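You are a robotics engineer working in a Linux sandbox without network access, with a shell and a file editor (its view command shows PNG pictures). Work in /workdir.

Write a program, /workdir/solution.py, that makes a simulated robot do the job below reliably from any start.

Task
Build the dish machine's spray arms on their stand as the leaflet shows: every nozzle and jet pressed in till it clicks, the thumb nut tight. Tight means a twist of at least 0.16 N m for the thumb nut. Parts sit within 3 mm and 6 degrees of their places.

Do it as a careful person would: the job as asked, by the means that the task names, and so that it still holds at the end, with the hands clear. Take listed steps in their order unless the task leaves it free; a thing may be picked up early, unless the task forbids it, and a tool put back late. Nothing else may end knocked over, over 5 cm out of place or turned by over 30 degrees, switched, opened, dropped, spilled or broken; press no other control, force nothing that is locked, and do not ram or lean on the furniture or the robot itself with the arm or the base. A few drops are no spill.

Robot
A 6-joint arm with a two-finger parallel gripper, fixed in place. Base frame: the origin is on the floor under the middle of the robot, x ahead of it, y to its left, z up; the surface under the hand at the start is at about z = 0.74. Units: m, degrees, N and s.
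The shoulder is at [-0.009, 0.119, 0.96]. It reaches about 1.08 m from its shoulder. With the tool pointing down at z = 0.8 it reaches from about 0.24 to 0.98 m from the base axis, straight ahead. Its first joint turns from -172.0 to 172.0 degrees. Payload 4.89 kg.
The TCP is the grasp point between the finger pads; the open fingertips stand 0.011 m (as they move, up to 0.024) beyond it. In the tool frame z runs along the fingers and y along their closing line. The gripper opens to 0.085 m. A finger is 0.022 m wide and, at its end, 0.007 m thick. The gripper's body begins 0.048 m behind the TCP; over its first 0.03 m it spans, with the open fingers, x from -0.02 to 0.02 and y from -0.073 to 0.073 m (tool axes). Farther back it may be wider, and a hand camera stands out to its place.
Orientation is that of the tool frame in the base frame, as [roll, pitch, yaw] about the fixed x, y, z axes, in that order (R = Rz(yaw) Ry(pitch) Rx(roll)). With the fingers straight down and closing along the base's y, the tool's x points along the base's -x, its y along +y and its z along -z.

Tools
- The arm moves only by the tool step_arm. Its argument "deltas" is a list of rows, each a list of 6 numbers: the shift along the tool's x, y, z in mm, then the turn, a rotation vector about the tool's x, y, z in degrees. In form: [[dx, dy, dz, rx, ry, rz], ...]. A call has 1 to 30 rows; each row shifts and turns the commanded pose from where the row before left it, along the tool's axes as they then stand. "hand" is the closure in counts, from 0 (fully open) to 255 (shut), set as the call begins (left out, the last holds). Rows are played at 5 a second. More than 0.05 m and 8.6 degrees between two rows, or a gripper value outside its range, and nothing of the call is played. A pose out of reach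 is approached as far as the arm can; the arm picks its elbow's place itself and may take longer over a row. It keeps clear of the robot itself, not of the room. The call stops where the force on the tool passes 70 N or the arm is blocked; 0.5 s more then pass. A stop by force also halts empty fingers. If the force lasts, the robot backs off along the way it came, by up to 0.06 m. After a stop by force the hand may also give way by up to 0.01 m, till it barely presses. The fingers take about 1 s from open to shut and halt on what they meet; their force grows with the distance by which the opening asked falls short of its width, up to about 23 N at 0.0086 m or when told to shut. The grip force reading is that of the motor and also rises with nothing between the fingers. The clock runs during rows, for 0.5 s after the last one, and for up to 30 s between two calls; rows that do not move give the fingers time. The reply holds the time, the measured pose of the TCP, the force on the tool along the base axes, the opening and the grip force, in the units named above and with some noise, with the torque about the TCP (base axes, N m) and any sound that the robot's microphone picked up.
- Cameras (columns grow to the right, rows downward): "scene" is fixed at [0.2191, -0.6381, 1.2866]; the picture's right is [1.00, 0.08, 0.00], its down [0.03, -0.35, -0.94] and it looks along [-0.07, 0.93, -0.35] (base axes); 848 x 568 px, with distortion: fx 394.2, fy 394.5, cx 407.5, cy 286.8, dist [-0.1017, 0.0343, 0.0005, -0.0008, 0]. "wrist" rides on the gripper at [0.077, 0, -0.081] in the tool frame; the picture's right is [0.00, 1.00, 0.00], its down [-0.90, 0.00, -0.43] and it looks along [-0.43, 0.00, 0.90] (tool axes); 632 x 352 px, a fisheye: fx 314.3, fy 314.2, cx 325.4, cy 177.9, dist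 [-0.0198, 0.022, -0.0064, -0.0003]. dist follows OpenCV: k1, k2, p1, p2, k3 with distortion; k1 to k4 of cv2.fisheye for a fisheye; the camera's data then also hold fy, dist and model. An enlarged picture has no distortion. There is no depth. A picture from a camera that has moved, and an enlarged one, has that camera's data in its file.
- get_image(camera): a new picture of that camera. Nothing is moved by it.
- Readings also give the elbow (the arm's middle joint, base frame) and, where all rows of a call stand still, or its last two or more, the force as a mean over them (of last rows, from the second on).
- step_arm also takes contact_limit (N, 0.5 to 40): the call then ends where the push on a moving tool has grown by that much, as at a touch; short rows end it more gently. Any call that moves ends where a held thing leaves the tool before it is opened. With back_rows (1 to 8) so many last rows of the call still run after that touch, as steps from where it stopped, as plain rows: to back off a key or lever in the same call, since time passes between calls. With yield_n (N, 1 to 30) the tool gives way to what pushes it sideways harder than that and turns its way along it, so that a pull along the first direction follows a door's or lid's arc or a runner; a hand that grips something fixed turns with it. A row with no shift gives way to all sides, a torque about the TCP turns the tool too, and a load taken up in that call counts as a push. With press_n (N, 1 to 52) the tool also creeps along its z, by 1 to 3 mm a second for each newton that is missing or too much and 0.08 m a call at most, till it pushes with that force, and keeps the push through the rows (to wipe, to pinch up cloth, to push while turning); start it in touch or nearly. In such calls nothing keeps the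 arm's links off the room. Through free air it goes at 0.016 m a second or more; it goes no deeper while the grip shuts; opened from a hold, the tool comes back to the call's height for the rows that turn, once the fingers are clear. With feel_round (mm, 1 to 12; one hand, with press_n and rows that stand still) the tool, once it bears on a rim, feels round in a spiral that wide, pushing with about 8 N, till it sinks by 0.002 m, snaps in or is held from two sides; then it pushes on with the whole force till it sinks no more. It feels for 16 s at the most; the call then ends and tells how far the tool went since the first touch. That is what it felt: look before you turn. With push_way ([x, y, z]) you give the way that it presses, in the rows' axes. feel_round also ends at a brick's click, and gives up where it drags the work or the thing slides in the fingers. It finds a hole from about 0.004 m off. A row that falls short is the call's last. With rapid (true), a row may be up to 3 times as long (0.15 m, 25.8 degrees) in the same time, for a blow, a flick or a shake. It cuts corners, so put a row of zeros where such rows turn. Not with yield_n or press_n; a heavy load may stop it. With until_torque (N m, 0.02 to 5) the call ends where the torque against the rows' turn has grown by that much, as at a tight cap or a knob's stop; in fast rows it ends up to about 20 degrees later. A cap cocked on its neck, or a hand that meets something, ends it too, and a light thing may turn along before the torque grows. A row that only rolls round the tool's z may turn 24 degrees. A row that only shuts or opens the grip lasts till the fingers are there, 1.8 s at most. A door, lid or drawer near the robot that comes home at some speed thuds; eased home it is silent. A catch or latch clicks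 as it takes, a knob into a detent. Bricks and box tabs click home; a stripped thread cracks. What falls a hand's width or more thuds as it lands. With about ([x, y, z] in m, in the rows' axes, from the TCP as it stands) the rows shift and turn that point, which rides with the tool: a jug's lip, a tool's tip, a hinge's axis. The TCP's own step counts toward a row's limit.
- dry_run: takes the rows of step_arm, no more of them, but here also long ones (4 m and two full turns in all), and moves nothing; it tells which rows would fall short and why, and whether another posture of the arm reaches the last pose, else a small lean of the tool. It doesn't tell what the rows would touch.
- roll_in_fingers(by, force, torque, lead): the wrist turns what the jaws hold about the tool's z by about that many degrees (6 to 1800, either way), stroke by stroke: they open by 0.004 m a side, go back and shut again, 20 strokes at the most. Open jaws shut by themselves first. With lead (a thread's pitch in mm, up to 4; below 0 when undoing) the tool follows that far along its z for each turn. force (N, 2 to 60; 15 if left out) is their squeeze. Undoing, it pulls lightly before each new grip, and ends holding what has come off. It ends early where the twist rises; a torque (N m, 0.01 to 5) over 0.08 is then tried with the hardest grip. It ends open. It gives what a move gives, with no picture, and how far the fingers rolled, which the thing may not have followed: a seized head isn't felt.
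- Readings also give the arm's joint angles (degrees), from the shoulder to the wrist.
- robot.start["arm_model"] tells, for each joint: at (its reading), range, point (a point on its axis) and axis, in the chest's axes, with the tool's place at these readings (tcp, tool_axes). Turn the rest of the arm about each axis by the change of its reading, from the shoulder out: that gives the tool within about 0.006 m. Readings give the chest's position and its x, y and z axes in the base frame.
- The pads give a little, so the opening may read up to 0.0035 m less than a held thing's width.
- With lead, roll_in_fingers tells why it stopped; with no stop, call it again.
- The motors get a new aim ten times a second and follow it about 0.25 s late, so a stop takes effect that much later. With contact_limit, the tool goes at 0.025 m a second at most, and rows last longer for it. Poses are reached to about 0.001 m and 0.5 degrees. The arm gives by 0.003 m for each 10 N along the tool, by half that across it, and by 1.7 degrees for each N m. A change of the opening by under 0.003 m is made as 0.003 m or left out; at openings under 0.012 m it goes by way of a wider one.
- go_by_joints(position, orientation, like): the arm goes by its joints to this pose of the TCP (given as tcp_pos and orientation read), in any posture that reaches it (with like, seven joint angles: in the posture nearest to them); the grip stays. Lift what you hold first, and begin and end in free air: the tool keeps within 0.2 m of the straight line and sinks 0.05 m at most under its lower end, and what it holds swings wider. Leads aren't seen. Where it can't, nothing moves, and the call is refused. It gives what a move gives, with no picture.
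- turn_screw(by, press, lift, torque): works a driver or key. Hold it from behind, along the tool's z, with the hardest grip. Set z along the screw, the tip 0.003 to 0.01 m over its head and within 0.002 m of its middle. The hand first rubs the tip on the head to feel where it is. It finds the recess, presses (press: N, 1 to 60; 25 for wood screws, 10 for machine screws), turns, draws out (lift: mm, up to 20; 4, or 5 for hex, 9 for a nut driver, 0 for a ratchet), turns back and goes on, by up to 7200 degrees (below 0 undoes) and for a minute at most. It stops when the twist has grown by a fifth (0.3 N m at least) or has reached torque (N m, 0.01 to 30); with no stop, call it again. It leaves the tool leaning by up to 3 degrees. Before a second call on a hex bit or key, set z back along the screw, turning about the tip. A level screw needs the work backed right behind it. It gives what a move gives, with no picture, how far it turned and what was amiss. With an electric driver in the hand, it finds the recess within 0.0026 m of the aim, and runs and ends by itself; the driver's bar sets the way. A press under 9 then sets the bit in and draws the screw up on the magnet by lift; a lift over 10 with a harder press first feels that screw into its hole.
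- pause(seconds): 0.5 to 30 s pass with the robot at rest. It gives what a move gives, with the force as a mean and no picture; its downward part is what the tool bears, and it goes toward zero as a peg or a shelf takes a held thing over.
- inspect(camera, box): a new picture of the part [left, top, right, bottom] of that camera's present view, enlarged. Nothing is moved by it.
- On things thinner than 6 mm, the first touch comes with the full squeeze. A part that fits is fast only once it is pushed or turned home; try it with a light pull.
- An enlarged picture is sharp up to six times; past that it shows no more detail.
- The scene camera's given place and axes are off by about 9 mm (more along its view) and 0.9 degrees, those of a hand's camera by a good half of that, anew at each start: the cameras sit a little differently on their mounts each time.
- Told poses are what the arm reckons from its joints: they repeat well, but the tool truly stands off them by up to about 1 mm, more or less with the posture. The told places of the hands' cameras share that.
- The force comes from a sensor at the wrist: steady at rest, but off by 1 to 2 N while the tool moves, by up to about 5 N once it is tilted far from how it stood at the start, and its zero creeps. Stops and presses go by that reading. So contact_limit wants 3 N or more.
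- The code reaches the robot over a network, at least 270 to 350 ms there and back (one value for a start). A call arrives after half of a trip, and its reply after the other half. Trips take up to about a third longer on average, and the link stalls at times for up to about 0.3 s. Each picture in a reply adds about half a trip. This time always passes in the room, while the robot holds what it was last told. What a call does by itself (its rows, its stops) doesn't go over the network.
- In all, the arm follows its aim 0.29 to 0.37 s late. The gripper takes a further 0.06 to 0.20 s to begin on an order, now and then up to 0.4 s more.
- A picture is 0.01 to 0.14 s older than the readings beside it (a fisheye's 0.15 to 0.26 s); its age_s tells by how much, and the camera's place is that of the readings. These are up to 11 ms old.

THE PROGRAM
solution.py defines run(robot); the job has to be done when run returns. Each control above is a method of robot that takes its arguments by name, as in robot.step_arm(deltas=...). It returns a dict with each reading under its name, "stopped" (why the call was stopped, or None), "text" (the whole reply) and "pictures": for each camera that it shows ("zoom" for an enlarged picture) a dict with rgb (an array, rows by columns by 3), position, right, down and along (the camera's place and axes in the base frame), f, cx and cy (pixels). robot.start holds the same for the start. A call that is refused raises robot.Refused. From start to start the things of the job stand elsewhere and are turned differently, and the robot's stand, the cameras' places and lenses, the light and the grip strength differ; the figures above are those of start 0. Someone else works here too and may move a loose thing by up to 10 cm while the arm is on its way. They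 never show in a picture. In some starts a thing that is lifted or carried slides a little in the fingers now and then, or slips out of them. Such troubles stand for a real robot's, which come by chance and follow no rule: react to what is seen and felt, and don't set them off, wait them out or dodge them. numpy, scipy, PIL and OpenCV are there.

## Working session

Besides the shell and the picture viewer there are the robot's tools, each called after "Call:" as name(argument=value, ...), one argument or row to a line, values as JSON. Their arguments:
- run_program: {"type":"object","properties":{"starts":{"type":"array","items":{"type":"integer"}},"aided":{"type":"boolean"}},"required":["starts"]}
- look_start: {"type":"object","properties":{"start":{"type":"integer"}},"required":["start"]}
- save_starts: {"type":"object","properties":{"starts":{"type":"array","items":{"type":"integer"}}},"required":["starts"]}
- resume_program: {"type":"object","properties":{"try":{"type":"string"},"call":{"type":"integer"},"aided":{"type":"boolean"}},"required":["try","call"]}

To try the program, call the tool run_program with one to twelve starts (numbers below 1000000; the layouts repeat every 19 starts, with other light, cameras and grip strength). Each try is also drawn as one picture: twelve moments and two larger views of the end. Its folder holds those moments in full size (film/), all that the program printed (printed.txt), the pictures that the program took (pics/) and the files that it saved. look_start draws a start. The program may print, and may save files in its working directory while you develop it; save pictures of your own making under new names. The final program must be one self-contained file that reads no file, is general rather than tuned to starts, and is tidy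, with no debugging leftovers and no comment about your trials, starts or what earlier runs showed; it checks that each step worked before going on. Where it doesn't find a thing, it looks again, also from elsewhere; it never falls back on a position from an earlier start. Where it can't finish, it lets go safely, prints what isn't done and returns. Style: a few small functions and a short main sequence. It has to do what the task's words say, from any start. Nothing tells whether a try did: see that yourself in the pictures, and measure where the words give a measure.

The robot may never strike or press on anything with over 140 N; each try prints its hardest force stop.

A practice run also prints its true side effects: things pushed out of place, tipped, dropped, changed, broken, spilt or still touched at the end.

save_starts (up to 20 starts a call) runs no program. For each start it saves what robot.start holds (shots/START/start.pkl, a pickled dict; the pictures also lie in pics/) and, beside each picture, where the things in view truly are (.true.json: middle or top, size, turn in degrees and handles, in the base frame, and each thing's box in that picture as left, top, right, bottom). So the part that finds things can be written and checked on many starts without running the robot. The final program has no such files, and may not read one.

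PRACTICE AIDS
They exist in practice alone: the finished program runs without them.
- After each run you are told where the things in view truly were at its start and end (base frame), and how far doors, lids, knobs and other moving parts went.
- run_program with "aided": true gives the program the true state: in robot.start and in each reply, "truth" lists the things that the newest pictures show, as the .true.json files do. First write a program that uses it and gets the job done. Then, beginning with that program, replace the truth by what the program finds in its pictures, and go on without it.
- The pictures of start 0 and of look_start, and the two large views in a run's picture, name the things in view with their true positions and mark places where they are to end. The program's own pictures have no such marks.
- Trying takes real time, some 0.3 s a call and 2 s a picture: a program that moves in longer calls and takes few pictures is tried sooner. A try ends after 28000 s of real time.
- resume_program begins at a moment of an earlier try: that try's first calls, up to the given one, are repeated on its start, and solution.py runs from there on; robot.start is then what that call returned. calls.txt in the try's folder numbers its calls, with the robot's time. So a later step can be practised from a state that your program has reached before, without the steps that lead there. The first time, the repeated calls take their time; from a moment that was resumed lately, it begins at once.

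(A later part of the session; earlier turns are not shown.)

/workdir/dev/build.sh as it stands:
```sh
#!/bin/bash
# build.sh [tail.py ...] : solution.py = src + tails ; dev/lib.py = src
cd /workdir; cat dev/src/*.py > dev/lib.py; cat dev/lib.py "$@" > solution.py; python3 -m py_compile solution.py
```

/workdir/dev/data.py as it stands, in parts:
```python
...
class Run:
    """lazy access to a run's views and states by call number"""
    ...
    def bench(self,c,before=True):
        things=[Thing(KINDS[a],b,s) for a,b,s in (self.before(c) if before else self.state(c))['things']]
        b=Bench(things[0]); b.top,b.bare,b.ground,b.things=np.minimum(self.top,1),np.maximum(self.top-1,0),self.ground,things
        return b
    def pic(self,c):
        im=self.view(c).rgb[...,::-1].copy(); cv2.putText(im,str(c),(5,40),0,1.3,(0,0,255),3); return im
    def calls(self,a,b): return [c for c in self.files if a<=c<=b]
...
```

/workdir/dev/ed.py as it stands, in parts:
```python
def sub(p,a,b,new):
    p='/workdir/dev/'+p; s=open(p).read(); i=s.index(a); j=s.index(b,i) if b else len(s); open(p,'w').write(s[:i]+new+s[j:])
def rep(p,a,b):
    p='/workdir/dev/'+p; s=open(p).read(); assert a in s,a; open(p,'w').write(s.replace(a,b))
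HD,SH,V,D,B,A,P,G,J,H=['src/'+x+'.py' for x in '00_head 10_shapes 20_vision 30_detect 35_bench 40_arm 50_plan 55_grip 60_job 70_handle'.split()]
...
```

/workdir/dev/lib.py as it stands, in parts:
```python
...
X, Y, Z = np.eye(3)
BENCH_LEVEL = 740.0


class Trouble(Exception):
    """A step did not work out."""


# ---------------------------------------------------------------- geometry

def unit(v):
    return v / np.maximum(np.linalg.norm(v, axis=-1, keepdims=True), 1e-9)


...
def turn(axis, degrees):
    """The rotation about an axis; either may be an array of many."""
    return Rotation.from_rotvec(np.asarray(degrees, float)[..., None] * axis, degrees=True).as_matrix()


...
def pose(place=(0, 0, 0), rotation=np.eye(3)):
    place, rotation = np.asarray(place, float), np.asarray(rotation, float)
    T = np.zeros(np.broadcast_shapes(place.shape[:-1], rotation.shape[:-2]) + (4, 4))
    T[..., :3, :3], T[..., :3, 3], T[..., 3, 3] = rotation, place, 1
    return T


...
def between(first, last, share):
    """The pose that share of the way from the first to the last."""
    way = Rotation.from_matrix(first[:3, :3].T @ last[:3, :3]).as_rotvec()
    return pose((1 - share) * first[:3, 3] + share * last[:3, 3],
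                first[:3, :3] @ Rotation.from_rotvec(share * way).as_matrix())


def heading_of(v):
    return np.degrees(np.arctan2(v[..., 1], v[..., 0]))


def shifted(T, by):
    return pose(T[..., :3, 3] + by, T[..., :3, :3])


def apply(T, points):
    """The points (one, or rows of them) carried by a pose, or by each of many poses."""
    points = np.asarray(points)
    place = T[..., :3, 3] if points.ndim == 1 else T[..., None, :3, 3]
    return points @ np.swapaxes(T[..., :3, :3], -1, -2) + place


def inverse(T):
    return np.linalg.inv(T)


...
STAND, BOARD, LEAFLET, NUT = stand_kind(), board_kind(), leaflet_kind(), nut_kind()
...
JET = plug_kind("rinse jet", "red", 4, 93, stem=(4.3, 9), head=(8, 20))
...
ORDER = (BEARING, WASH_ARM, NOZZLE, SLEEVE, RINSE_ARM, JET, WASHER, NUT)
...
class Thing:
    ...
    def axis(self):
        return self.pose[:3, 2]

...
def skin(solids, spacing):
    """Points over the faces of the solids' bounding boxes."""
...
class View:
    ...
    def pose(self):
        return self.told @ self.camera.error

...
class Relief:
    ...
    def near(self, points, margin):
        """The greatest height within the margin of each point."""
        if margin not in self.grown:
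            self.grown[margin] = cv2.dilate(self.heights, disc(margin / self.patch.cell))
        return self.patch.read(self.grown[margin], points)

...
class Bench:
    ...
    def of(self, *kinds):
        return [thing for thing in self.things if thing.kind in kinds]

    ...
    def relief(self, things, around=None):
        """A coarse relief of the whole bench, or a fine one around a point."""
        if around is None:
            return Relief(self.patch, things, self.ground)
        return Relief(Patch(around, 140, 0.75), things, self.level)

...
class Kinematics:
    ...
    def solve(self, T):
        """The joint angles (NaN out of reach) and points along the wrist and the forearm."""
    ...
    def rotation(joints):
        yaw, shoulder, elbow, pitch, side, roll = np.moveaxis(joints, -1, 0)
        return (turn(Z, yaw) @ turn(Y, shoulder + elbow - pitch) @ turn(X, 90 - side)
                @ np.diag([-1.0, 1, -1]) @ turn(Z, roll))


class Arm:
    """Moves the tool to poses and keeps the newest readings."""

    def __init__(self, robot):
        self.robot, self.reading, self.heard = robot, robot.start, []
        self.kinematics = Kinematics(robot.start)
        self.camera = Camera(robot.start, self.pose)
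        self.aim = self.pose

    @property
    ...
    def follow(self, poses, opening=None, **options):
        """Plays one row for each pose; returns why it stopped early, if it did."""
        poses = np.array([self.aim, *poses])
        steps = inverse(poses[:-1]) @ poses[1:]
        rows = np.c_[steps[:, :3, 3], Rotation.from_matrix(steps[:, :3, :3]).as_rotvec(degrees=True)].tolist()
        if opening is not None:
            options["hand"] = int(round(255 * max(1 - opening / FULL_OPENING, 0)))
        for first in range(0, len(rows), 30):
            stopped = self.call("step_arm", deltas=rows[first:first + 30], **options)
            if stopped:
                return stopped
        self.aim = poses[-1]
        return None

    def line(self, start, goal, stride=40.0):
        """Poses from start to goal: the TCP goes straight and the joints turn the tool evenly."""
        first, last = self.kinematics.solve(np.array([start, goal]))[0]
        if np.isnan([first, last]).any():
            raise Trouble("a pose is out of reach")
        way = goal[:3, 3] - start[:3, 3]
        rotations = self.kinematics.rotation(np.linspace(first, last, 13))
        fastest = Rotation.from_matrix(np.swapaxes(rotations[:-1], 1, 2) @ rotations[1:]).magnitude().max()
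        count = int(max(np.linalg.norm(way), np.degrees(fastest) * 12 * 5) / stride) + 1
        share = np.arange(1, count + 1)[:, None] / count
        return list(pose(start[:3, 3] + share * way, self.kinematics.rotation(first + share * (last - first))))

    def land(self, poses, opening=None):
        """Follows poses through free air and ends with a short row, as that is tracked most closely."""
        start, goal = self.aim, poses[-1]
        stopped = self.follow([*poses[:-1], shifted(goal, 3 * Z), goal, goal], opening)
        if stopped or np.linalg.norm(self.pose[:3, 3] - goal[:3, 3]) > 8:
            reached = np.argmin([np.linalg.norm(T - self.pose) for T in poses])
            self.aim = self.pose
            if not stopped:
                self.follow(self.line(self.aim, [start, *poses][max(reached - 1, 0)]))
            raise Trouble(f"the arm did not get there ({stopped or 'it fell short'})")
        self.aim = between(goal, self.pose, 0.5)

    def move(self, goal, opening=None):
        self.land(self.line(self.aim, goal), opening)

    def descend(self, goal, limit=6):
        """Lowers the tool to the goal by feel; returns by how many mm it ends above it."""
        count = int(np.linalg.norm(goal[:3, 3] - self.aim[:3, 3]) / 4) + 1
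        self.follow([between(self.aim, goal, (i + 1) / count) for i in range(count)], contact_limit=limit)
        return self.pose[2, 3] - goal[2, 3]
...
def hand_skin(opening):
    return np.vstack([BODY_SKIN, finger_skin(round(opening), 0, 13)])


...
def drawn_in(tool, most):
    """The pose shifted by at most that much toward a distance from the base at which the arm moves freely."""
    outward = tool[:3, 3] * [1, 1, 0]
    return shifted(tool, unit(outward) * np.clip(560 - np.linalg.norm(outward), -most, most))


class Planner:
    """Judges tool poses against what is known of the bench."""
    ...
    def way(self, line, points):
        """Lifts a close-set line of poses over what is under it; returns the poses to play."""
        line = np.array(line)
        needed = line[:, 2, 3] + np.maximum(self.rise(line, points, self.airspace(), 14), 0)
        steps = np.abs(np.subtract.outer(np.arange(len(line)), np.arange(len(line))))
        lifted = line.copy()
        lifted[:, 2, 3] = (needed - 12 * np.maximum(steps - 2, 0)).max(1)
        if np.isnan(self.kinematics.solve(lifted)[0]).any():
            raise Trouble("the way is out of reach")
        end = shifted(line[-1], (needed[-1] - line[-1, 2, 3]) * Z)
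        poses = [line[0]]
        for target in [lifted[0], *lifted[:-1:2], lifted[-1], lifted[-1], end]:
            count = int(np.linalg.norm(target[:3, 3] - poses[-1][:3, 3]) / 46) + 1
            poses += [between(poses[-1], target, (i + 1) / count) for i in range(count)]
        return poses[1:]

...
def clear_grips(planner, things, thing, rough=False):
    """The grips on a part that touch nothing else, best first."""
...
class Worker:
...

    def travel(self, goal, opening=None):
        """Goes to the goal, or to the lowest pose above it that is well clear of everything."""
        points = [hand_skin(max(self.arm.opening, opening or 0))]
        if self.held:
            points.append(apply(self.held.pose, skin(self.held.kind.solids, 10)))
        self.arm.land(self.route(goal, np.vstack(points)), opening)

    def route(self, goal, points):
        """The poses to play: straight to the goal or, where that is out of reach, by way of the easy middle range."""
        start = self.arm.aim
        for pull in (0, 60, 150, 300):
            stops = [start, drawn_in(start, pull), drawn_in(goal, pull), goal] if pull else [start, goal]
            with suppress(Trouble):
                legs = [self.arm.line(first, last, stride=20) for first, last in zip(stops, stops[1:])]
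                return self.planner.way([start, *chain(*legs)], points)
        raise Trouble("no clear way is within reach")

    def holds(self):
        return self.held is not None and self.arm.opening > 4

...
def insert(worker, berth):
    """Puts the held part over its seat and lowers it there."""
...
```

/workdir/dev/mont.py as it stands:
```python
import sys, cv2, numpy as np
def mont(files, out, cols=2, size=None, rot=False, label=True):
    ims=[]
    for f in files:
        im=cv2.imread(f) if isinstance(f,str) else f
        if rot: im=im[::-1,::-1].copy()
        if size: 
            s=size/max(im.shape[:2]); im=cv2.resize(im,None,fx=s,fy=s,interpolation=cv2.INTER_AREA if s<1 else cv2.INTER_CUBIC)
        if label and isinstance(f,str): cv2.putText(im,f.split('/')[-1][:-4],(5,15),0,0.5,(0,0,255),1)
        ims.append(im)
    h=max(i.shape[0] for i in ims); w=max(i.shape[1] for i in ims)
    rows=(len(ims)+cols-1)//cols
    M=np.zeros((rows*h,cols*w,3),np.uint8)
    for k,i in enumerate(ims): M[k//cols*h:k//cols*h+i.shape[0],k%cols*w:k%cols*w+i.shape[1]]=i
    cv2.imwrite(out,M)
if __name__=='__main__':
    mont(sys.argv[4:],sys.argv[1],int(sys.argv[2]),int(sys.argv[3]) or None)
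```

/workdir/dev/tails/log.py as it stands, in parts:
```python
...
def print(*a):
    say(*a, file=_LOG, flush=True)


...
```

```bash
cd /workdir && cat /tmp/sl.py; python3 /tmp/sl.py 026 029 030 2>&1 | tail -40; cat dev/data.py dev/ed.py dev/tr.sh
```

```text
import sys,re,glob; sys.path.insert(0,'/workdir/dev')
from data import *
for f in sorted(sum((glob.glob(f'/workdir/runs/{r}_*/trace.txt') for r in sys.argv[1:]),[])):
    L=open(f).read().split('\n')
    if not glob.glob(f.replace('trace.txt','states.pkl')): continue
    S=pickle.load(open(f.replace('trace.txt','states.pkl'),'rb'))
    for i,l in enumerate(L):
        m=re.match(r'  \[(\d+)\] step_arm n(\d+) .* pos \[(.*?)\] F.*row (\d+): the held thing left',l)
        if m:
            c=int(m.group(1)); p=np.array(m.group(3).split(),float); s=S[max(k for k in S if k<c)]
            st=s['things'][0][1]
            pick=[x for x in L[:i] if 'measure_again' in x][-1]
            q=np.array(re.search(r'> [a-z ]+\[(.*?)\]',pick).group(1).split(),float)
            print(f.split('/')[-2],c,s['held'] and s['held'][0],'row',m.group(4),'/',m.group(2),'stand frame',apply(inverse(st),p),'from pick %.0f'%np.linalg.norm((p-q)[:2]))
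029_start51 308 wash nozzle row 3 / 3 stand frame [-455.8 -105.    85.7] from pick 13
029_start51 526 rinse jet row 6 / 22 stand frame [ -90.1 -112.1   81.4] from pick 13
029_start55 186 wash nozzle row 9 / 24 stand frame [ 93.6 -55.6  89. ] from pick 25
029_start55 285 wash nozzle row 9 / 20 stand frame [275.3  41.1  72.1] from pick 204
029_start56 95 wash arm row 3 / 3 stand frame [142.7  95.3  55.5] from pick 21
030_start57 308 wash nozzle row 18 / 21 stand frame [213.7 118.4  67. ] from pick 580
030_start59 447 rinse jet row 3 / 3 stand frame [-175.6 -135.4   57.4] from pick 12
030_start60 152 wash nozzle row 8 / 23 stand frame [ 70.  -97.2 115.6] from pick 60
030_start65 418 rinse jet row 5 / 22 stand frame [-105.3  -93.1   79.2] from pick 14
import sys, json, glob, pickle, cv2, numpy as np
sys.path.insert(0,'/workdir/dev')
import lib
from lib import *
from mont import mont
def load(path):
    path=path.replace('.png','')
    d=json.load(open(path+'.json'))
    for k in ('position','right','down','along'): d[k]=np.array(d[k],float)
    d['rgb']=cv2.imread(path+'.png')[...,::-1].copy()
    return d
def start_of(n): return pickle.load(open(f'/workdir/shots/{n}/start.pkl','rb'))
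def tool_of(s): return pose(np.array(s['tcp_pos'])*1000, Rotation.from_euler('xyz',s['orientation'],degrees=True).as_matrix())
def survey(n):
    s=start_of(n); cam=Camera(s,tool_of(s))
    files=[f for r in ('009','010','011','012') for f in sorted(glob.glob(f'/workdir/runs/{r}_start{n}/pics/*zoom.png'))]
    return [View(load(f),cam,85.0) for f in files]
def truth(n):
    out=[]
    for c in ('scene','wrist'):
        for t in json.load(open(f'/workdir/shots/{n}/pics/000_{c}.true.json'))['things']:
            if not any(t['name']==o['name'] and t['centre']==o['centre'] for o in out): out.append(t)
    return out
def overlay(view,things,im=None,col=(0,255,0),s=1):
    if im is None: im=cv2.resize(view.rgb[...,::-1],None,fx=s,fy=s,interpolation=cv2.INTER_CUBIC)
    for t in things:
        for solid in t.solids:
            px=(view.project(solid)+0.5)*s-0.5
            if np.abs(px).max()>5000: continue
            cv2.polylines(im,[cv2.convexHull(np.round(px*16).astype(np.int32))],True,col,1,cv2.LINE_AA,4)
        for m in t.kind.marks:
            px=(view.project(apply(t.pose,m))+0.5)*s-0.5
            if np.abs(px).max()>5000: continue
            cv2.polylines(im,[np.round(px*16).astype(np.int32)],True,(255,0,255),1,cv2.LINE_AA,4)
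    return im
def run_views(folder, n=None):
    n=int(folder.split('start')[-1].strip('/')) if n is None else n
    s=start_of(n%19)
    cam=Camera(s,tool_of(s))
    files=sorted(glob.glob(f'{folder}/pics/*zoom.png'),key=lambda f:int(f.split('/')[-1].split('_')[0]))
    vs=[View(load(f),cam,85.0) for f in files]
    for v,f in zip(vs,files): v.name=f.split('/')[-1][:3]
    return vs
def rv(T): return np.round(Rotation.from_matrix(T[:3,:3]).as_rotvec(degrees=True),2)
KINDS={k.name:k for k in (STAND,SPINDLE,BOARD,LEAFLET,*ORDER)}
def run_pics(folder):
    """views of a run by call number, with that run's calibration"""
    vs=run_views(folder)
    calls=[int(l.split()[0]) for l in open(folder+'/calls.txt') if 'inspect' in l]
    try:
        e,g,top,ground,th=pickle.load(open(folder+'/bench.pkl','rb'))
        vs[0].camera.error,vs[0].camera.gain=e,g
    except FileNotFoundError: th=[]
    return dict(zip(calls,vs)),[Thing(KINDS[a],b) for a,b in th]
def dots(im,view,pts,col=(0,255,0),s=1):
    for u,v in (view.project(pts)+0.5)*s-0.5:
        if abs(u)<3000 and abs(v)<3000: cv2.circle(im,(int(u*16),int(v*16)),12,col,-1,cv2.LINE_AA,4)

class Run:
    """lazy access to a run's views and states by call number"""
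    def __init__(self,folder):
        self.folder=folder=glob.glob(f'/workdir/runs/{folder}')[0]; n=int(folder.split('start')[-1])
        self.start=start_of(n%19); self.cam=Camera(self.start,tool_of(self.start))
        files=sorted(glob.glob(f'{folder}/pics/*zoom.png'),key=lambda f:int(f.split('/')[-1].split('_')[0]))
        self.files=dict(zip([int(l.split()[0]) for l in open(folder+'/calls.txt') if 'inspect' in l],files))
        self.cam.error,self.cam.gain,self.top,self.ground,_=pickle.load(open(folder+'/bench.pkl','rb'))
        self.states=pickle.load(open(folder+'/states.pkl','rb')); self.kin=Kinematics(self.start)
    def state(self,c): return self.states[min(k for k in self.states if k>=c)]
    def before(self,c): return self.states[max(k for k in self.states if k<c)]
    def view(self,c):
        c=max(k for k in self.files if k<=c); return View(load(self.files[c]),self.cam,self.state(c)['opening'])
    def bench(self,c,before=True):
        things=[Thing(KINDS[a],b,s) for a,b,s in (self.before(c) if before else self.state(c))['things']]
        b=Bench(things[0]); b.top,b.bare,b.ground,b.things=np.minimum(self.top,1),np.maximum(self.top-1,0),self.ground,things
        return b
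    def pic(self,c):
        im=self.view(c).rgb[...,::-1].copy(); cv2.putText(im,str(c),(5,40),0,1.3,(0,0,255),3); return im
    def calls(self,a,b): return [c for c in self.files if a<=c<=b]
np.set_printoptions(precision=1,suppress=True,linewidth=200)
def sub(p,a,b,new):
    p='/workdir/dev/'+p; s=open(p).read(); i=s.index(a); j=s.index(b,i) if b else len(s); open(p,'w').write(s[:i]+new+s[j:])
def rep(p,a,b):
    p='/workdir/dev/'+p; s=open(p).read(); assert a in s,a; open(p,'w').write(s.replace(a,b))
HD,SH,V,D,B,A,P,G,J,H=['src/'+x+'.py' for x in '00_head 10_shapes 20_vision 30_detect 35_bench 40_arm 50_plan 55_grip 60_job 70_handle'.split()]
T='tails/trace.py'
#!/bin/bash
# tr.sh NNN : the retries of each start of a run
for d in /workdir/runs/$1_start*; do echo "== $(basename $d) $(grep -c DONE $d/trace.txt)"; grep -n "^Trying\|^Stopped\|Traceback\|thud\|work_in -> False" $d/trace.txt | cut -c1-110; done
```

```bash
cd /workdir && dev/tr.sh 029; dev/tr.sh 030; ls runs | tail -50 | tr '\n' ' '
```

```text
== 029_start42 16
58:Trying again, as the wash nozzle is not where it was.
== 029_start44 16
== 029_start47 16
74:Trying again, as the wash nozzle is not where it was.
76:Trying again, as the wash nozzle is no longer there.
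94:Trying again, as the wash nozzle does not sit well in the fingers.
== 029_start50 16
114:[310] work_in -> False lean 60T off [ 0.7 -1.7  8.8] enough 6.0 F [1.5 1.  1.3]
== 029_start51 16
49:Trying again, as the wash nozzle is not where it was.
87:Trying again, as the wash nozzle is no longer there.
106:Trying again, as no clear way is within reach.
108:Trying again, as no clear way is within reach.
109:Trying again, as no clear way is within reach.
110:Trying again, as a pose is out of reach.
111:Trying again, as a pose is out of reach.
206:Trying again, as the arm did not get there (stopped in row 6: the held thing left the tool; the commanded 
== 029_start52 0
12:Trying again, as there is no room to grip the thrust bearing.
16:Trying again, as there is no room to grip the thrust bearing.
20:Trying again, as there is no room to grip the thrust bearing.
25:Trying again, as there is no room to grip the thrust bearing.
29:Trying again, as there is no room to grip the thrust bearing.
33:Trying again, as there is no room to grip the thrust bearing.
37:Trying again, as there is no room to grip the thrust bearing.
42:Trying again, as there is no room to grip the thrust bearing.
46:Trying again, as there is no room to grip the thrust bearing.
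50:Trying again, as there is no room to grip the thrust bearing.
51:Stopped, as the thrust bearing could not be fitted. Not done: thrust bearing, wash arm, wash nozzle, spacer
== 029_start53 16
51:Trying again, as no wash nozzle stands in the hole.
84:Trying again, as the wash nozzle is not where it was.
== 029_start54 16
109:Trying again, as the spacer sleeve is not in the fingers.
== 029_start55 16
57:Trying again, as the arm did not get there (stopped in row 9: the held thing left the tool; the commanded p
101:Trying again, as the arm did not get there (stopped in row 9: the held thing left the tool; the commanded 
== 029_start56 16
23:Trying again, as the wash arm is not held by its sides.
77:[246] work_in -> False lean 67U off [1.2 0.1 9.2] enough 5.8 F [-1.  -0.6  2.2]
90:[280] work_in -> False lean 67U off [-0.2 -1.4  9.3] enough 5.7 F [-0.1 -1.2  3.2]
103:[314] work_in -> False lean 67U off [ 1.7 -1.7  9.1] enough 5.5 F [-0.9 -0.7  2.9]
116:[348] work_in -> False lean 67U off [ 0.7 -1.9  9.7] enough 5.4 F [-0.4  0.2  2.4]
117:Trying again, as the wash nozzle would not go in.
== 030_start52 16
== 030_start57 16
104:     text: joints allow a turn about the tool's z of: [40.0, -310.0] | heard: thud | stopped in row 18: th
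105:Trying again, as the arm did not get there (stopped in row 18: the held thing left the tool; the commanded
== 030_start58 16
== 030_start59 16
166:Trying again, as the rinse jet is not in the fingers.
== 030_start60 16
45:Trying again, as the arm did not get there (stopped in row 8: the held thing left the tool; the commanded p
== 030_start61 16
== 030_start62 16
103:[318] work_in -> False lean 60T off [1.1 0.8 8.8] enough 5.3 F [-1.   0.1  2.1]
116:[352] work_in -> False lean 60T off [-1.8 -0.9  8.8] enough 4.7 F [-1.1  0.2  2. ]
== 030_start63 16
14:Trying again, as the rinse jet is no longer there.
== 030_start64 16
== 030_start65 16
58:Trying again, as the wash nozzle is not where it was.
60:Trying again, as the wash nozzle is no longer there.
157:Trying again, as the arm did not get there (stopped in row 5: the held thing left the tool; the commanded 
== 030_start66 16
146:Trying again, as the rinse jet is not where it was.
159:Trying again, as the rinse jet is no longer there.
== 030_start67 16
024_start34 024_start35 024_start36 024_start37 025_start0 025_start11 025_start5 026_start39 026_start40 026_start41 026_start42 026_start43 026_start44 026_start45 026_start46 026_start47 026_start48 027_start48 028_start0 028_start13 028_start48 029_start42 029_start44 029_start47 029_start50 029_start51 029_start52 029_start53 029_start54 029_start55 029_start56 030_start52 030_start57 030_start58 030_start59 030_start60 030_start61 030_start62 030_start63 030_start64 030_start65 030_start66 030_start67 031_start0 031_start1 031_start10 031_start2 031_start3 031_start6 032_start2 
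```

```bash
cd /workdir && cat > /tmp/e1.py <<'EOF'
import sys; sys.path.insert(0,'/workdir/dev')
from ed import *
rep(HD,'''    """A step did not work out."""
''','''    """A step did not work out."""


class OutOfReach(Trouble):
    """The arm cannot take a pose."""
''')
rep(HD,'''def shifted(T, by):''','''def distance_out(place):
    """How far a place is from the base's axis."""
    return np.linalg.norm(place[..., :2], axis=-1)


def shifted(T, by):''')
rep(HD,'BENCH_LEVEL = 740.0\n','BENCH_LEVEL = 740.0\nEASY_REACH = 560.0\n')
sub(A,'    def line(self, start, goal','    def move(self, goal','''    def line(self, start, goal, stride=40.0):
        """Poses from start to goal: the TCP goes straight, or round the base, and the joints turn the tool evenly."""
        first, last = self.kinematics.solve(np.array([start, goal]))[0]
        if np.isnan([first, last]).any():
            raise OutOfReach("a pose is out of reach")
        nearest = min(distance_out(start[:3, 3]), distance_out(goal[:3, 3]), EASY_REACH)

        def divided(count):
            places = np.linspace(start[:3, 3], goal[:3, 3], count + 1)
            places[:, :2] *= np.maximum(nearest / distance_out(places), 1)[:, None]
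            return pose(places, self.kinematics.rotation(np.linspace(first, last, count + 1)))

        trial = divided(12)
        steps = rows_through(trial) * [1, 1, 1, 5, 5, 5]
        longest = np.linalg.norm(steps.reshape(-1, 3), axis=1).max()
        return list(divided(int(12 * longest / stride) + 1)[1:])

    def land(self, poses, opening=None):
        """Follows poses through free air and ends with a short row, as that is tracked most closely."""
        start, goal = self.aim, poses[-1]
        stopped = self.follow([*poses[:-1], shifted(goal, 3 * Z), goal, goal], opening)
        if stopped:
            raise Trouble(f"the arm was {stopped}")
        if np.linalg.norm(self.pose[:3, 3] - goal[:3, 3]) > 8:
            reached = np.argmin([np.linalg.norm(T - self.pose) for T in poses])
            self.aim = self.pose
            self.follow(self.line(self.aim, [start, *poses][max(reached - 1, 0)]))
            raise OutOfReach("the arm fell short of a pose")
        self.aim = between(goal, self.pose, 0.5)

''')
rep(A,'''        poses = np.array([self.aim, *poses])
        steps = inverse(poses[:-1]) @ poses[1:]
        rows = np.c_[steps[:, :3, 3], Rotation.from_matrix(steps[:, :3, :3]).as_rotvec(degrees=True)].tolist()
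''','''        rows = rows_through(np.array([self.aim, *poses])).tolist()
''')
rep(A,'''class Arm:
''','''def rows_through(poses):
    """The shifts and turns, each in the tool's own axes, that lead from each pose to the next."""
    steps = inverse(poses[:-1]) @ poses[1:]
    return np.c_[steps[:, :3, 3], Rotation.from_matrix(steps[:, :3, :3]).as_rotvec(degrees=True)]


class Arm:
''')
rep(P,'''    outward = tool[:3, 3] * [1, 1, 0]
    return shifted(tool, unit(outward) * np.clip(560 - np.linalg.norm(outward), -most, most))
''','''    place = tool[:3, 3]
    return shifted(tool, unit(place * [1, 1, 0]) * np.clip(EASY_REACH - distance_out(place), -most, most))
''')
rep(P,'raise Trouble("the way is out of reach")','raise OutOfReach("the way is out of reach")')
sub(J,'    def travel(self, goal','    def holds(self)','''    def travel(self, goal, opening=None):
        """Goes to the goal, or to the lowest pose above it that is well clear of everything.

        Where the straight way is out of reach, it goes by way of the arm's easy middle range.
        """
        points = [hand_skin(max(self.arm.opening, opening or 0))]
        if self.held:
            points.append(apply(self.held.pose, skin(self.held.kind.solids, 10)))
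        for pull in (0, 60, 150, 300):
            start = self.arm.aim
            stops = [start, drawn_in(start, pull), drawn_in(goal, pull), goal] if pull else [start, goal]
            with suppress(OutOfReach):
                legs = [self.arm.line(first, last, stride=20) for first, last in zip(stops, stops[1:])]
                return self.arm.land(self.planner.way([start, *chain(*legs)], np.vstack(points)), opening)
        raise OutOfReach("no clear way is within reach")

''')
EOF
python3 /tmp/e1.py && dev/build.sh && grep -h "stopped" runs/031_start*/trace.txt | sed 's/.*stop //' | cut -c1-150 | sort | uniq -c | sort -rn | head; grep -n "np.linalg.norm(.*:2\]" dev/src/*.py
```

```text
      3 stopped in row 3: the held thing left the tool; the commanded pose is now the measured one
      1 stopped in row 9: the held thing left the tool; the commanded pose is now the measured one
      1     stopped = self.follow([*poses[:-1], shifted(goal, 3 * Z), goal, goal], opening)
      1     stopped = self.call("step_arm", deltas=rows[first:first + 30], **options)
dev/src/00_head.py:88:    return np.linalg.norm(place[..., :2], axis=-1)
dev/src/30_detect.py:48:    reach = max(np.linalg.norm(piece[:, :2], axis=1).max() for piece in kind.plate)
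dev/src/40_arm.py:22:            yaw = np.radians(heading_of(head)) - np.arcsin(self.offset / np.linalg.norm(head[..., :2], axis=-1))
dev/src/50_plan.py:47:        apart = np.linalg.norm(links[..., :4, :2] - self.kinematics.base[:2], axis=-1).min(-1) > 230
dev/src/55_grip.py:188:    cost = np.linalg.norm(spots - thing.middle, axis=1) / 100 + np.abs(np.linalg.norm(spots[:, :2], axis=1) - 660) / 50
dev/src/70_handle.py:115:        chance *= 1 - 0.9 * np.exp(-(np.linalg.norm((cells - miss)[:, :2], axis=1) / 0.9) ** 4)
```

```bash
cd /workdir && for s in 0 1 10 2 3 6; do echo "=== $s"; grep -n "FORCED\|^Stopped\|Traceback\|cap" runs/031_start$s/trace.txt | cut -c1-170 | tail -5; grep -c DONE runs/031_start$s/trace.txt; done
```

```text
=== 0
7:[69] FORCED DROP thrust bearing row 6/9 at [580.3 368.  892.9] stand frame [ -0.5  -0.1 151.7]
59:Stopped, as the thrust bearing could not be fitted. Not done: thrust bearing, wash arm, wash nozzle, spacer sleeve, rinse arm, rinse jet, top washer, thumb nut.
0
=== 1
166:[490] FORCED DROP rinse jet row 8/20 at [649.6 280.1 847.4] stand frame [-61.  -37.7 106.7]
200:[575] FORCED DROP rinse jet row 13/19 at [372.3 354.3 801.9] stand frame [187.2 106.3  61.1]
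235:[661] FORCED DROP top washer row 5/9 at [580.  297.  890.8] stand frame [ -0.   -0.4 150. ]
249:[703] FORCED DROP thumb nut row 7/11 at [579.6 297.5 895.2] stand frame [  0.6  -0.4 154.4]
301:Stopped, as the thumb nut could not be fitted. Not done: thumb nut.
15
=== 10
207:[717] FORCED DROP rinse jet row 13/20 at [ 440.6 -405.9  863.1] stand frame [-76.8  73.7 121.6]
231:[777] FORCED DROP rinse jet row 10/19 at [ 564.3 -484.3  866.7] stand frame [-45.  -69.3 125.2]
238:[799] FORCED DROP rinse jet row 8/26 at [ 379.7 -426.6  831.5] stand frame [-134.4  102.2   90. ]
245:[821] FORCED DROP rinse jet row 1/17 at [ 388.2 -349.9  861.4] stand frame [-74.1 150.4 120. ]
344:Stopped, as the rinse jet could not be fitted. Not done: rinse jet, top washer, thumb nut.
13
=== 2
42:[170] FORCED DROP wash nozzle row 6/20 at [563.1 149.5 824.2] stand frame [-92.7  16.5  83.3]
59:[220] FORCED DROP wash nozzle row 21/22 at [544.4 191.  830.7] stand frame [-50.1   0.3  89.7]
66:[242] FORCED DROP wash nozzle row 3/18 at [539.8 -21.8 797.2] stand frame [-197.2  154.2   56.3]
76:[286] FORCED DROP wash nozzle row 5/7 at [ 661.7 -125.4  794.4] stand frame [-356.7  141.4   53.4]
99:Stopped, as the wash nozzle could not be fitted. Not done: wash nozzle, spacer sleeve, rinse arm, rinse jet, top washer, thumb nut.
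3
=== 3
200:[599] FORCED DROP rinse jet row 13/31 at [552.3 188.7 836.2] stand frame [-156.5   -3.2   95.2]
213:[634] FORCED DROP rinse jet row 18/23 at [490.1 310.2 876.1] stand frame [-26.6 -45.1 135.1]
234:[694] FORCED DROP rinse jet row 6/34 at [682.7 -56.5 802.9] stand frame [-422.1   77.9   62. ]
242:[730] FORCED DROP rinse jet row 23/28 at [614.6 303.2 792.9] stand frame [-119.6 -128.1   51.9]
331:Stopped, as the rinse jet could not be fitted. Not done: rinse jet, top washer, thumb nut.
13
=== 6
256:[760] FORCED DROP rinse jet row 3/23 at [ 499.8 -340.7  803.9] stand frame [-140.7   69.2   63.5]
328:[1168] FORCED DROP thumb nut row 5/16 at [ 613.4 -465.2  836.5] stand frame [-264.8  -44.8   96.1]
378:Traceback (most recent call last):
414:    raise RuntimeError('call cap')
415:RuntimeError: call cap
15
```

```bash
cd /workdir && sed -n 213,300p runs/031_start3/trace.txt | cut -c1-170
```

```text
[634] FORCED DROP rinse jet row 18/23 at [490.1 310.2 876.1] stand frame [-26.6 -45.1 135.1]
Trying again, as it was dropped.
[640] height_over_seat -> rinse jet None
[650] examine -> rinse jet [499.6 308.6 749. ] tilt 92 q0.93
[650] set_aside rinse jet
Trying again, as there is no room to grip the rinse jet.
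[657] examine -> rinse jet [499.7 308.2 749.3] tilt 91 q0.93
[657] set_aside rinse jet
Trying again, as there is no room to grip the rinse jet.
[662] examine -> rinse jet [499.7 308.4 749.1] tilt 92 q0.93
[662] set_aside rinse jet
Trying again, as there is no room to grip the rinse jet.
[669] examine -> rinse jet [806.8  44.3 749. ] tilt 90 q0.98
[669] set_aside rinse jet
[669] take lean 15U cost 0.3 room 10 cover 11.0
[671] measure_again -> rinse jet [806.9  44.4 749.4] tilt 90 q0.98
[677] measure_in_hand -> mid [ 1.6  0.2 18.7] slant -104.9 skew 0.0 q1.00 w16.0
[681] lay_down -> [ 735.4 -150.8  749. ]
[685] examine -> rinse jet [ 735.8 -151.5  749.4] tilt 90 q0.98
[685] take lean 22U cost 4.6 room 10 cover 8.0
[688] measure_again -> rinse jet [ 735.8 -151.4  749.3] tilt 91 q0.98
[694] FORCED DROP rinse jet row 6/34 at [682.7 -56.5 802.9] stand frame [-422.1   77.9   62. ]
Trying again, as it was dropped.
[700] height_over_seat -> rinse jet None
[700] sweep 
[722] examine -> rinse jet [607.8 189.3 749.3] tilt 91 q1.00
[722] set_aside rinse jet
[722] take lean 14U cost 0.9 room 10 cover 11.0
[724] measure_again -> rinse jet [607.7 189.2 749.4] tilt 90 q1.00
[730] FORCED DROP rinse jet row 23/28 at [614.6 303.2 792.9] stand frame [-119.6 -128.1   51.9]
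Trying again, as it was dropped.
[736] height_over_seat -> rinse jet None
[744] examine -> rinse jet [614.4 295.  749. ] tilt 91 q1.00
[744] take lean 24U cost 5.1 room 10 cover 7.5
[747] measure_again -> rinse jet [614.5 294.9 749.4] tilt 91 q1.00
[753] measure_in_hand -> mid [-3.1  0.2 21.3] slant 67.3 skew -0.0 q0.97 w15.6
[755] measure_in_hand -> mid [-3.1  0.2 21.2] slant 67.2 skew -0.1 q0.95 w15.6
[755] hole_shift -> [-1.   0.3  0. ]
[757] sink -> left -0.1 at [481.7 353.6] track [0.1 0.3]
[757] work_in -> True lean 67T off [ 0.1  0.3 -0.1] enough 3.6 F [-5.2  0.3 -0.7]
[761] height_over_seat -> rinse jet 1.3
[764]   push 20 {} moved [-0.1  0.  -1.3] z 882.0 F [-4.  -2.3 19.6] heard: snap
[765] press_home -> ['snap']
[765] install -> DONE rinse jet t 1926 cpu 287
[769] examine -> rinse jet [690.6 -24.3 750.8] tilt 112 q1.00
[769] set_aside rinse jet
[769] take lean 14T cost 0.4 room 10 cover 9.0
[771] measure_again -> rinse jet [690.5 -24.2 751.5] tilt 110 q1.00
  [775] step_arm n3 {} pos [695.4 -31.2 801.6] F [-0.2  0.3  0.3] T [-0.06, -0.04, -0.01] w 0.0 stop stopped in row 3: the held thing left the tool; the commanded pose is
Trying again, as the rinse jet is not in the fingers.
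[780] height_over_seat -> rinse jet None
[788] examine -> rinse jet [690.8 -24.1 750.3] tilt 110 q0.98
[788] set_aside rinse jet
[788] take lean 13T cost 0.6 room 10 cover 8.0
[790] measure_again -> rinse jet [690.8 -24.2 751.4] tilt 110 q0.98
[796] measure_in_hand -> mid [ 4.5  0.4 22.2] slant -97.6 skew 0.2 q1.00 w15.3
[800] lay_down -> [ 735.4 -126.8  749. ]
[804] examine -> rinse jet [ 735.7 -127.2  749.2] tilt 90 q0.96
[804] take lean 22U cost 4.6 room 10 cover 8.0
[807] measure_again -> rinse jet [ 735.6 -127.4  749.3] tilt 91 q0.96
[813] measure_in_hand -> mid [-4.   0.3 22. ] slant 67.7 skew -0.3 q0.98 w15.6
[813] hole_shift -> [-0.5 -0.9  0. ]
[816] sink -> left 0.2 at [387.9 219.3] track [0.8 0.5]
[816] work_in -> True lean 68T off [0.8 0.5 0.2] enough 4.7 F [-0.4  0.5 -1.5]
[820] height_over_seat -> rinse jet 0.7
[823]   push 20 {} moved [ 0.3 -0.2 -1.6] z 881.9 F [-4.1 -1.8 19.7] heard: snap
[824] press_home -> ['snap']
[824] install -> DONE rinse jet t 2076 cpu 303
[828] examine -> rinse jet [499.8 308.4 749.3] tilt 91 q0.92
[828] set_aside rinse jet
Trying again, as there is no room to grip the rinse jet.
[833] height_over_seat -> rinse jet None
[837] examine -> rinse jet [499.6 308.4 749.2] tilt 91 q0.81
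[837] set_aside rinse jet
Trying again, as there is no room to grip the rinse jet.
[842] height_over_seat -> rinse jet None
[848] examine -> rinse jet [499.7 308.2 749.6] tilt 91 q0.94
[848] set_aside rinse jet
Trying again, as there is no room to grip the rinse jet.
[853] height_over_seat -> rinse jet None
[853] sweep 
[875] examine -> rinse jet [499.6 308.5 749. ] tilt 92 q0.80
[875] set_aside rinse jet
Trying again, as there is no room to grip the rinse jet.
[880] height_over_seat -> rinse jet None
[886] examine -> rinse jet [499.8 308.4 749.4] tilt 91 q0.94
[886] set_aside rinse jet
Trying again, as there is no room to grip the rinse jet.
```

```bash
cd /workdir && sed -n 256,378p runs/031_start6/trace.txt | cut -c1-170
```

```text
[760] FORCED DROP rinse jet row 3/23 at [ 499.8 -340.7  803.9] stand frame [-140.7   69.2   63.5]
Trying again, as it was dropped.
[766] height_over_seat -> rinse jet None
Trying again, as the rinse jet is no longer there.
[779] examine -> rinse jet [ 474.4 -401.6  748.4] tilt 90 q0.95
[779] set_aside rinse jet
[779] take lean 23T cost 0.2 room 10 cover 11.0
[782] measure_again -> rinse jet [ 474.4 -401.7  748.7] tilt 91 q0.95
[788] measure_in_hand -> mid [-2.3  0.5 19.9] slant 112.5 skew 0.1 q0.91 w15.6
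[792] lay_down -> [ 457.5 -336.2  748.5]
[796] examine -> rinse jet [ 456.6 -336.9  748.4] tilt 91 q0.98
[796] take lean 23U cost 5.1 room 10 cover 7.5
[798] measure_again -> rinse jet [ 456.6 -337.   748.4] tilt 91 q0.98
[804] measure_in_hand -> mid [-3.9  0.5 21.7] slant 67.7 skew -0.0 q0.97 w15.6
[804] hole_shift -> [0.1 0.6 0. ]
[807] sink -> left 0.8 at [ 477.7 -218. ] track [-0.1 -0.6]
[807] work_in -> True lean 68T off [-0.1 -0.6  0.8] enough 4.6 F [-4.6  1.3 -0.3]
[811] height_over_seat -> rinse jet 1.4
[814]   push 20 {} moved [ 0.1 -0.4 -1.7] z 881.4 F [-3.3  3.4 19.8] heard: snap
[815] press_home -> ['snap']
[815] install -> DONE rinse jet t 2161 cpu 350
[819] examine -> rinse jet [ 613.3 -455.   759.7] tilt 89 q0.61
[819] set_aside rinse jet
[819] take lean 1T cost 0.6 room 10 cover 11.0
Trying again, as the rinse jet is not where it was.
[827] height_over_seat -> rinse jet None
Trying again, as the rinse jet is no longer there.
[836] height_over_seat -> rinse jet None
Trying again, as the rinse jet is no longer there.
Trying again, as the rinse jet is no longer there.
Trying again, as the rinse jet is no longer there.
Trying again, as the rinse jet is no longer there.
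Trying again, as the rinse jet is no longer there.
Trying again, as the rinse jet is no longer there.
Trying again, as the rinse jet is no longer there.
Trying again, as the rinse jet is no longer there.
Trying again, as the rinse jet is no longer there.
Trying again, as the rinse jet is no longer there.
[1090] examine -> rinse jet [ 613.3 -452.6  752. ] tilt 89 q0.62
[1090] set_aside rinse jet
Trying again, as there is no room to grip the rinse jet.
[1095] examine -> rinse jet [ 613.6 -456.7  756.3] tilt 95 q0.58
[1095] set_aside rinse jet
Trying again, as there is no room to grip the rinse jet.
[1104] examine -> rinse jet [ 613.8 -454.6  765.5] tilt 86 q0.95
[1104] set_aside rinse jet
[1104] take lean 27T cost 0.2 room 10 cover 11.0
[1106] measure_again -> rinse jet [ 614.1 -454.5  766.7] tilt 84 q0.95
[1112] measure_in_hand -> mid [-2.2  0.5 20.4] slant 112.6 skew 0.7 q0.95 w15.6
[1116] lay_down -> [673.5  47.8 748.5]
[1120] examine -> rinse jet [673.7  48.  748.5] tilt 92 q0.96
[1120] take lean 24U cost 5.6 room 10 cover 7.0
[1122] measure_again -> rinse jet [673.7  48.2 748. ] tilt 91 q0.96
[1128] measure_in_hand -> mid [-3.7  0.4 22.1] slant 67.5 skew -0.6 q0.92 w15.6
[1128] hole_shift -> [-0.5  0.7  0. ]
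[1130] sink -> left -0.3 at [ 669.9 -218.5] track [ 0.4 -0.2]
[1130] work_in -> True lean 68T off [ 0.4 -0.2 -0.3] enough 4.4 F [-4.7  1.4 -0.2]
[1134] height_over_seat -> rinse jet 1.3
[1137]   push 20 {} moved [ 0.5 -0.4 -1.4] z 881.4 F [-4.6  2.9 21.2] heard: snap
[1138] press_home -> ['snap']
[1138] install -> DONE rinse jet t 2909 cpu 451
[1142] examine -> top washer [ 630.8 -305.2  745.5] tilt 1 q0.85
[1142] take lean 31T cost 1.1 room 10 cover 7.0
[1144] measure_again -> top washer [ 630.6 -305.   744.9] tilt 1 q0.85
[1150] measure_in_hand -> mid [-7.2  0.4 19.3] slant 30.2 skew 0.3 q0.97 w30.0
[1152] sink -> left 0.4 at [ 570.2 -203.7] track [0.3 0.1]
[1152] work_in -> True lean 30T off [0.3 0.1 0.4] enough 5.0 F [-3.1  0.6  1. ]
[1156] height_over_seat -> top washer 0.6
[1156] install -> DONE top washer t 2956 cpu 454
[1160] examine -> thumb nut [ 644.8 -654.3  749. ] tilt 1 q0.88
[1160] take lean 1U cost 0.0 room 10 cover 15.0
[1162] measure_again -> thumb nut [ 644.8 -654.4  748.5] tilt 2 q0.88
[1168] FORCED DROP thumb nut row 5/16 at [ 613.4 -465.2  836.5] stand frame [-264.8  -44.8   96.1]
Trying again, as it was dropped.
[1174] height_over_seat -> thumb nut None
[1182] sweep 
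Trying again, as the thumb nut is no longer there.
[1217] height_over_seat -> thumb nut None
[1229] sweep 
[1247] search -> thumb nut [] lacking 1
[1255] sweep 
[1335] search -> thumb nut [] lacking 1
Trying again, as no loose thumb nut was found.
[1340] height_over_seat -> thumb nut None
[1340] sweep 
[1372] sweep 
[1392] search -> thumb nut [] lacking 1
[1400] sweep 
[1479] search -> thumb nut [] lacking 1
Trying again, as no loose thumb nut was found.
[1483] height_over_seat -> thumb nut None
[1493] sweep 
[1571] search -> thumb nut [] lacking 1
Trying again, as no loose thumb nut was found.
[1576] height_over_seat -> thumb nut None
[1586] sweep 
[1668] search -> thumb nut [] lacking 1
Trying again, as no loose thumb nut was found.
[1673] height_over_seat -> thumb nut None
[1683] sweep 
[1758] search -> thumb nut [] lacking 1
Trying again, as no loose thumb nut was found.
[1763] height_over_seat -> thumb nut None
[1763] sweep 
[1791] sweep 
[1870] search -> thumb nut [] lacking 1
Trying again, as no loose thumb nut was found.
[1875] height_over_seat -> thumb nut None
[1885] sweep 
[1968] search -> thumb nut [] lacking 1
Trying again, as no loose thumb nut was found.
[1973] height_over_seat -> thumb nut None
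[1983] sweep 
[2066] search -> thumb nut [] lacking 1
Trying again, as no loose thumb nut was found.
[2071] height_over_seat -> thumb nut None
[2083] sweep 
[2166] search -> thumb nut [] lacking 1
Trying again, as no loose thumb nut was found.
[2171] height_over_seat -> thumb nut None
[2171] sweep 
[2199] sweep 
Traceback (most recent call last):
```

```bash
cd /workdir && cat > /tmp/v1.py <<'EOF'
import sys; sys.path.insert(0,'/workdir/dev')
from data import *
r=Run('031_start3'); a=[r.pic(c) for c in r.calls(644,657)][:4]
r=Run('031_start6'); print(r.calls(1170,1200))
a+=[r.pic(c) for c in r.calls(817,819)][:2]+[r.pic(c) for c in r.calls(1175,1183)][:6]
mont(a,'v/hem1.png',4,420)
EOF
python3 /tmp/v1.py
```

```text
[1172, 1174, 1176, 1178, 1180, 1182, 1185, 1186, 1188, 1189, 1191, 1192, 1194, 1195, 1197, 1198, 1200]
```

View /workdir/v/hem1.png

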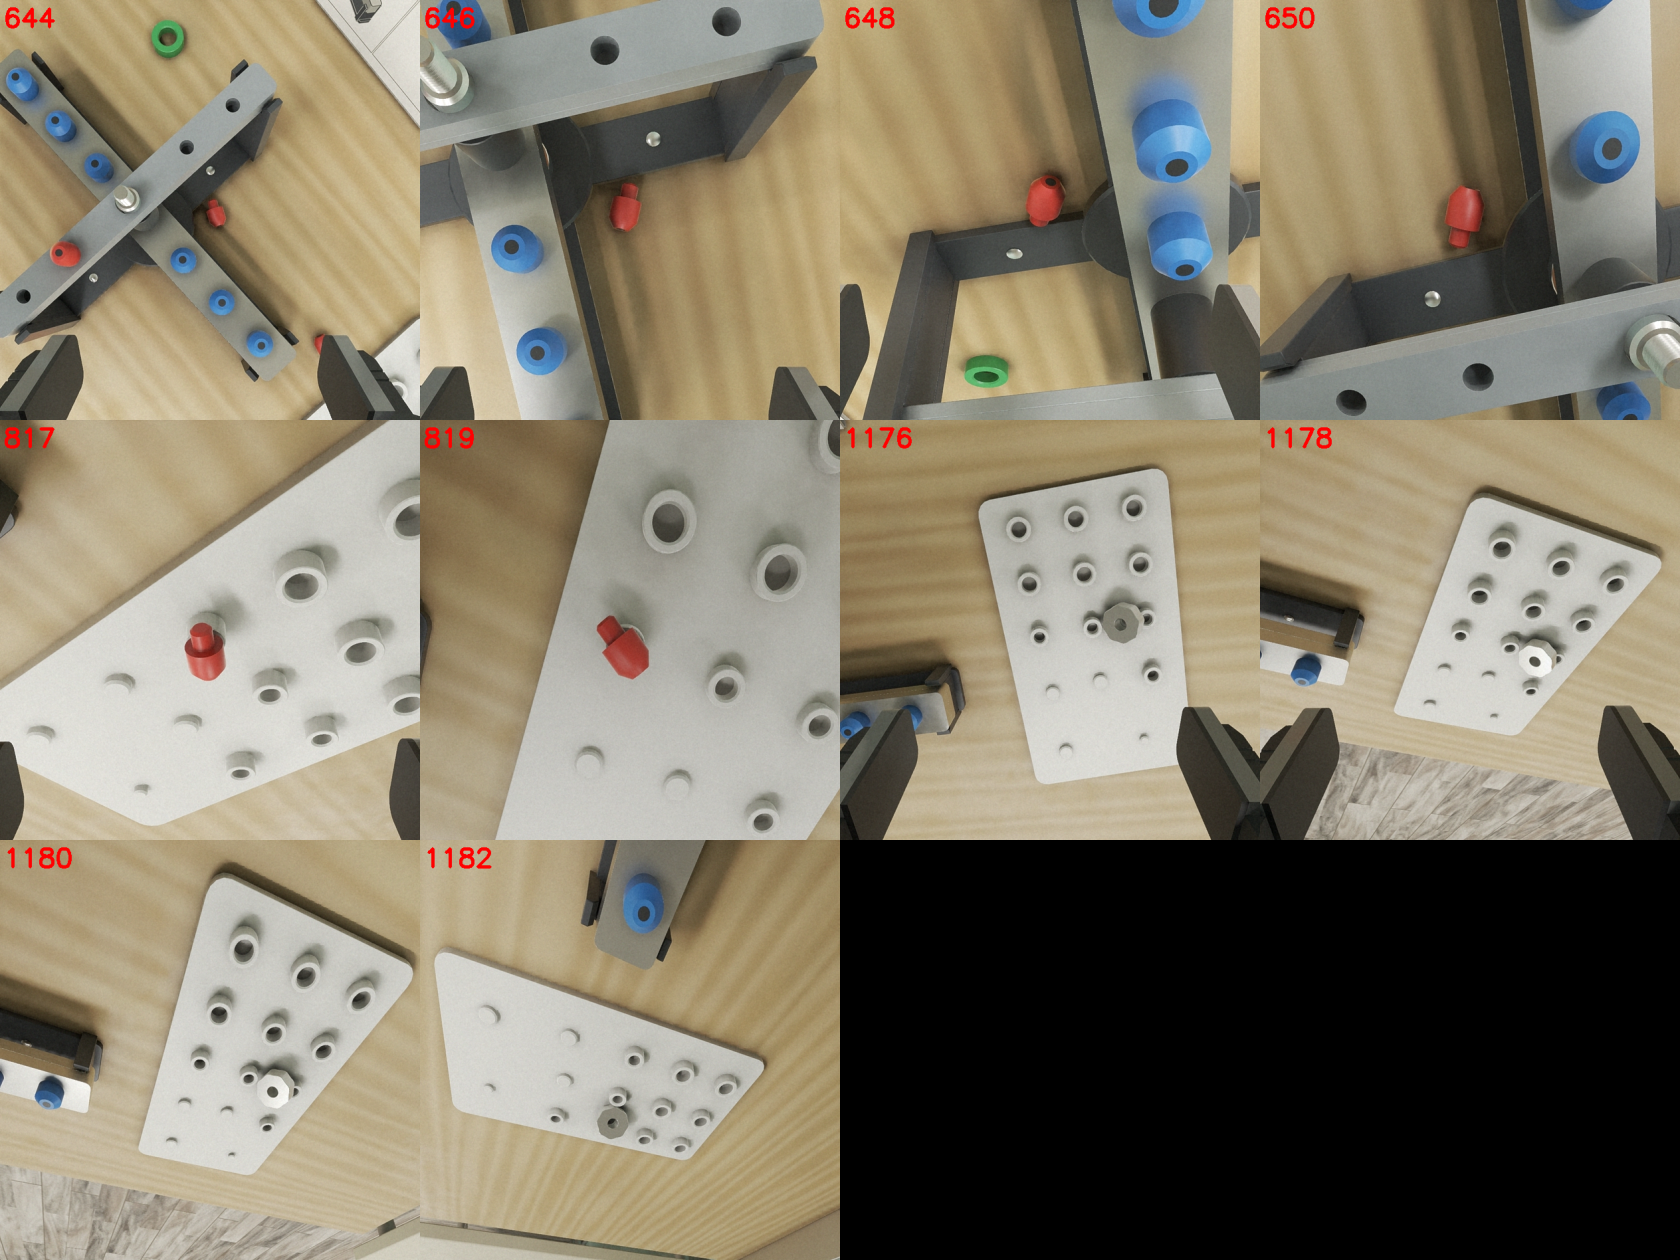

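```bash
cd /workdir && cat dev/t_hem.py; nproc; free -g | head -2
```

```text
import sys,time; sys.path.insert(0,'/workdir/dev')
from t_grip import *
np.set_printoptions(precision=1,suppress=True)
for f,place in (('runs/025_start5/b89.pkl',[621.8,291,758]),('runs/025_start5/b94.pkl',[604.9,228,758]),('runs/025_start11/b566.pkl',[648,103,750])):
    b=bench_from(f); pl=Planner(Kinematics(start_of(5)),b)
    t=min(b.of(*SMALL),key=lambda t:np.linalg.norm(t.middle-place))
    t0=time.time(); g=clear_grips(pl,b.things,t,True); print(len(g),[(round(x.cost,1),int(lean_of(x.tool)),int(angle_between(x.tool[:3,1],t.axis)),x.opening) for x in g[:5]],time.time()-t0)
    print([ (len(x.poses), choose_grip(g,t,x) is not None) for x in spare_berths(pl,b.others(t),t)])
2
               total        used        free      shared  buff/cache   available
Mem:               3           0           3           0           0           3
```

```bash
cd /workdir && cat > dev/t_corner.py <<'EOF'
import sys,time; sys.path.insert(0,'/workdir/dev')
from data import *
def scene(folder,call):
    r=Run(folder); b=r.bench(call); b.things=[t for t in b.things if t.seated or t.kind not in ORDER]
    return b,Planner(r.kin,b)
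def lying(b,kind,x,y,h):
    place=apply(b.stand,np.array([x,y,0.]))
    T=b.stand@pose((x,y,kind.width/2),turn(Z,h)@turn(Y,90))@pose(-kind.middle)
    t=Thing(kind,T)
    floor=b.relief(b.of(STAND),place).near(np.vstack(t.solids),0).max()-b.level
    return (None if floor>12 else Thing(kind,shifted(T,floor*Z)))
def cover(b,pl,kind,xs,ys,hs=(0,45,90)):
    for y in ys:
        row=''
        for x in xs:
            s=''
            for h in hs:
                t=lying(b,kind,x,y,h)
                if t is None: s+=' '; continue
                s+='s' if clear_grips(pl,b.things+[t],t) else 'r' if clear_grips(pl,b.things+[t],t,True) else '.'
            row+=s+'|'
        print('%5d'%y,row,flush=True)
if __name__=='__main__':
    b,pl=scene('031_start3',828)
    print(b.stand[:3,3],heading_of(b.stand[:3,0]))
    t0=time.time()
    xs=np.arange(0,-121,-15); print('      '+''.join('%-4d'%-x for x in xs))
    cover(b,pl,JET,xs,np.arange(-15,-151,-15)); print(time.time()-t0)
EOF
python3 dev/t_corner.py
```

```text
[439.4 297.2 741. ] 134.9734199036257
      0   15  30  45  60  75  90  105 120 
  -15    |   |...|...|...|...|...|...|...|
  -30 ...|...|...|...|...|...|rrr|rrs|rrs|
  -45 ...|...|...|..r|rsr|rsr|rsr|rss|rss|
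  -60 ...|...|...|rsr|rsr|rsr|rsr|rss|rss|
  -75 ...|...|...|rsr|rsr|rsr|rsr|rss|rss|
  -90 ...|...|rrr|rsr|rsr|rsr|rsr|rss|rss|
 -105    |   |srr|ssr|ssr|ssr|sss|sss|sss|
 -120    |   |  r|ssr|sss|sss|sss|sss|sss|
 -135 rr |rs |sss|sss|sss|sss|sss|sss|sss|
 -150 rss|rss|sss|sss|sss|sss|sss|sss|sss|
212.3512988090515
```

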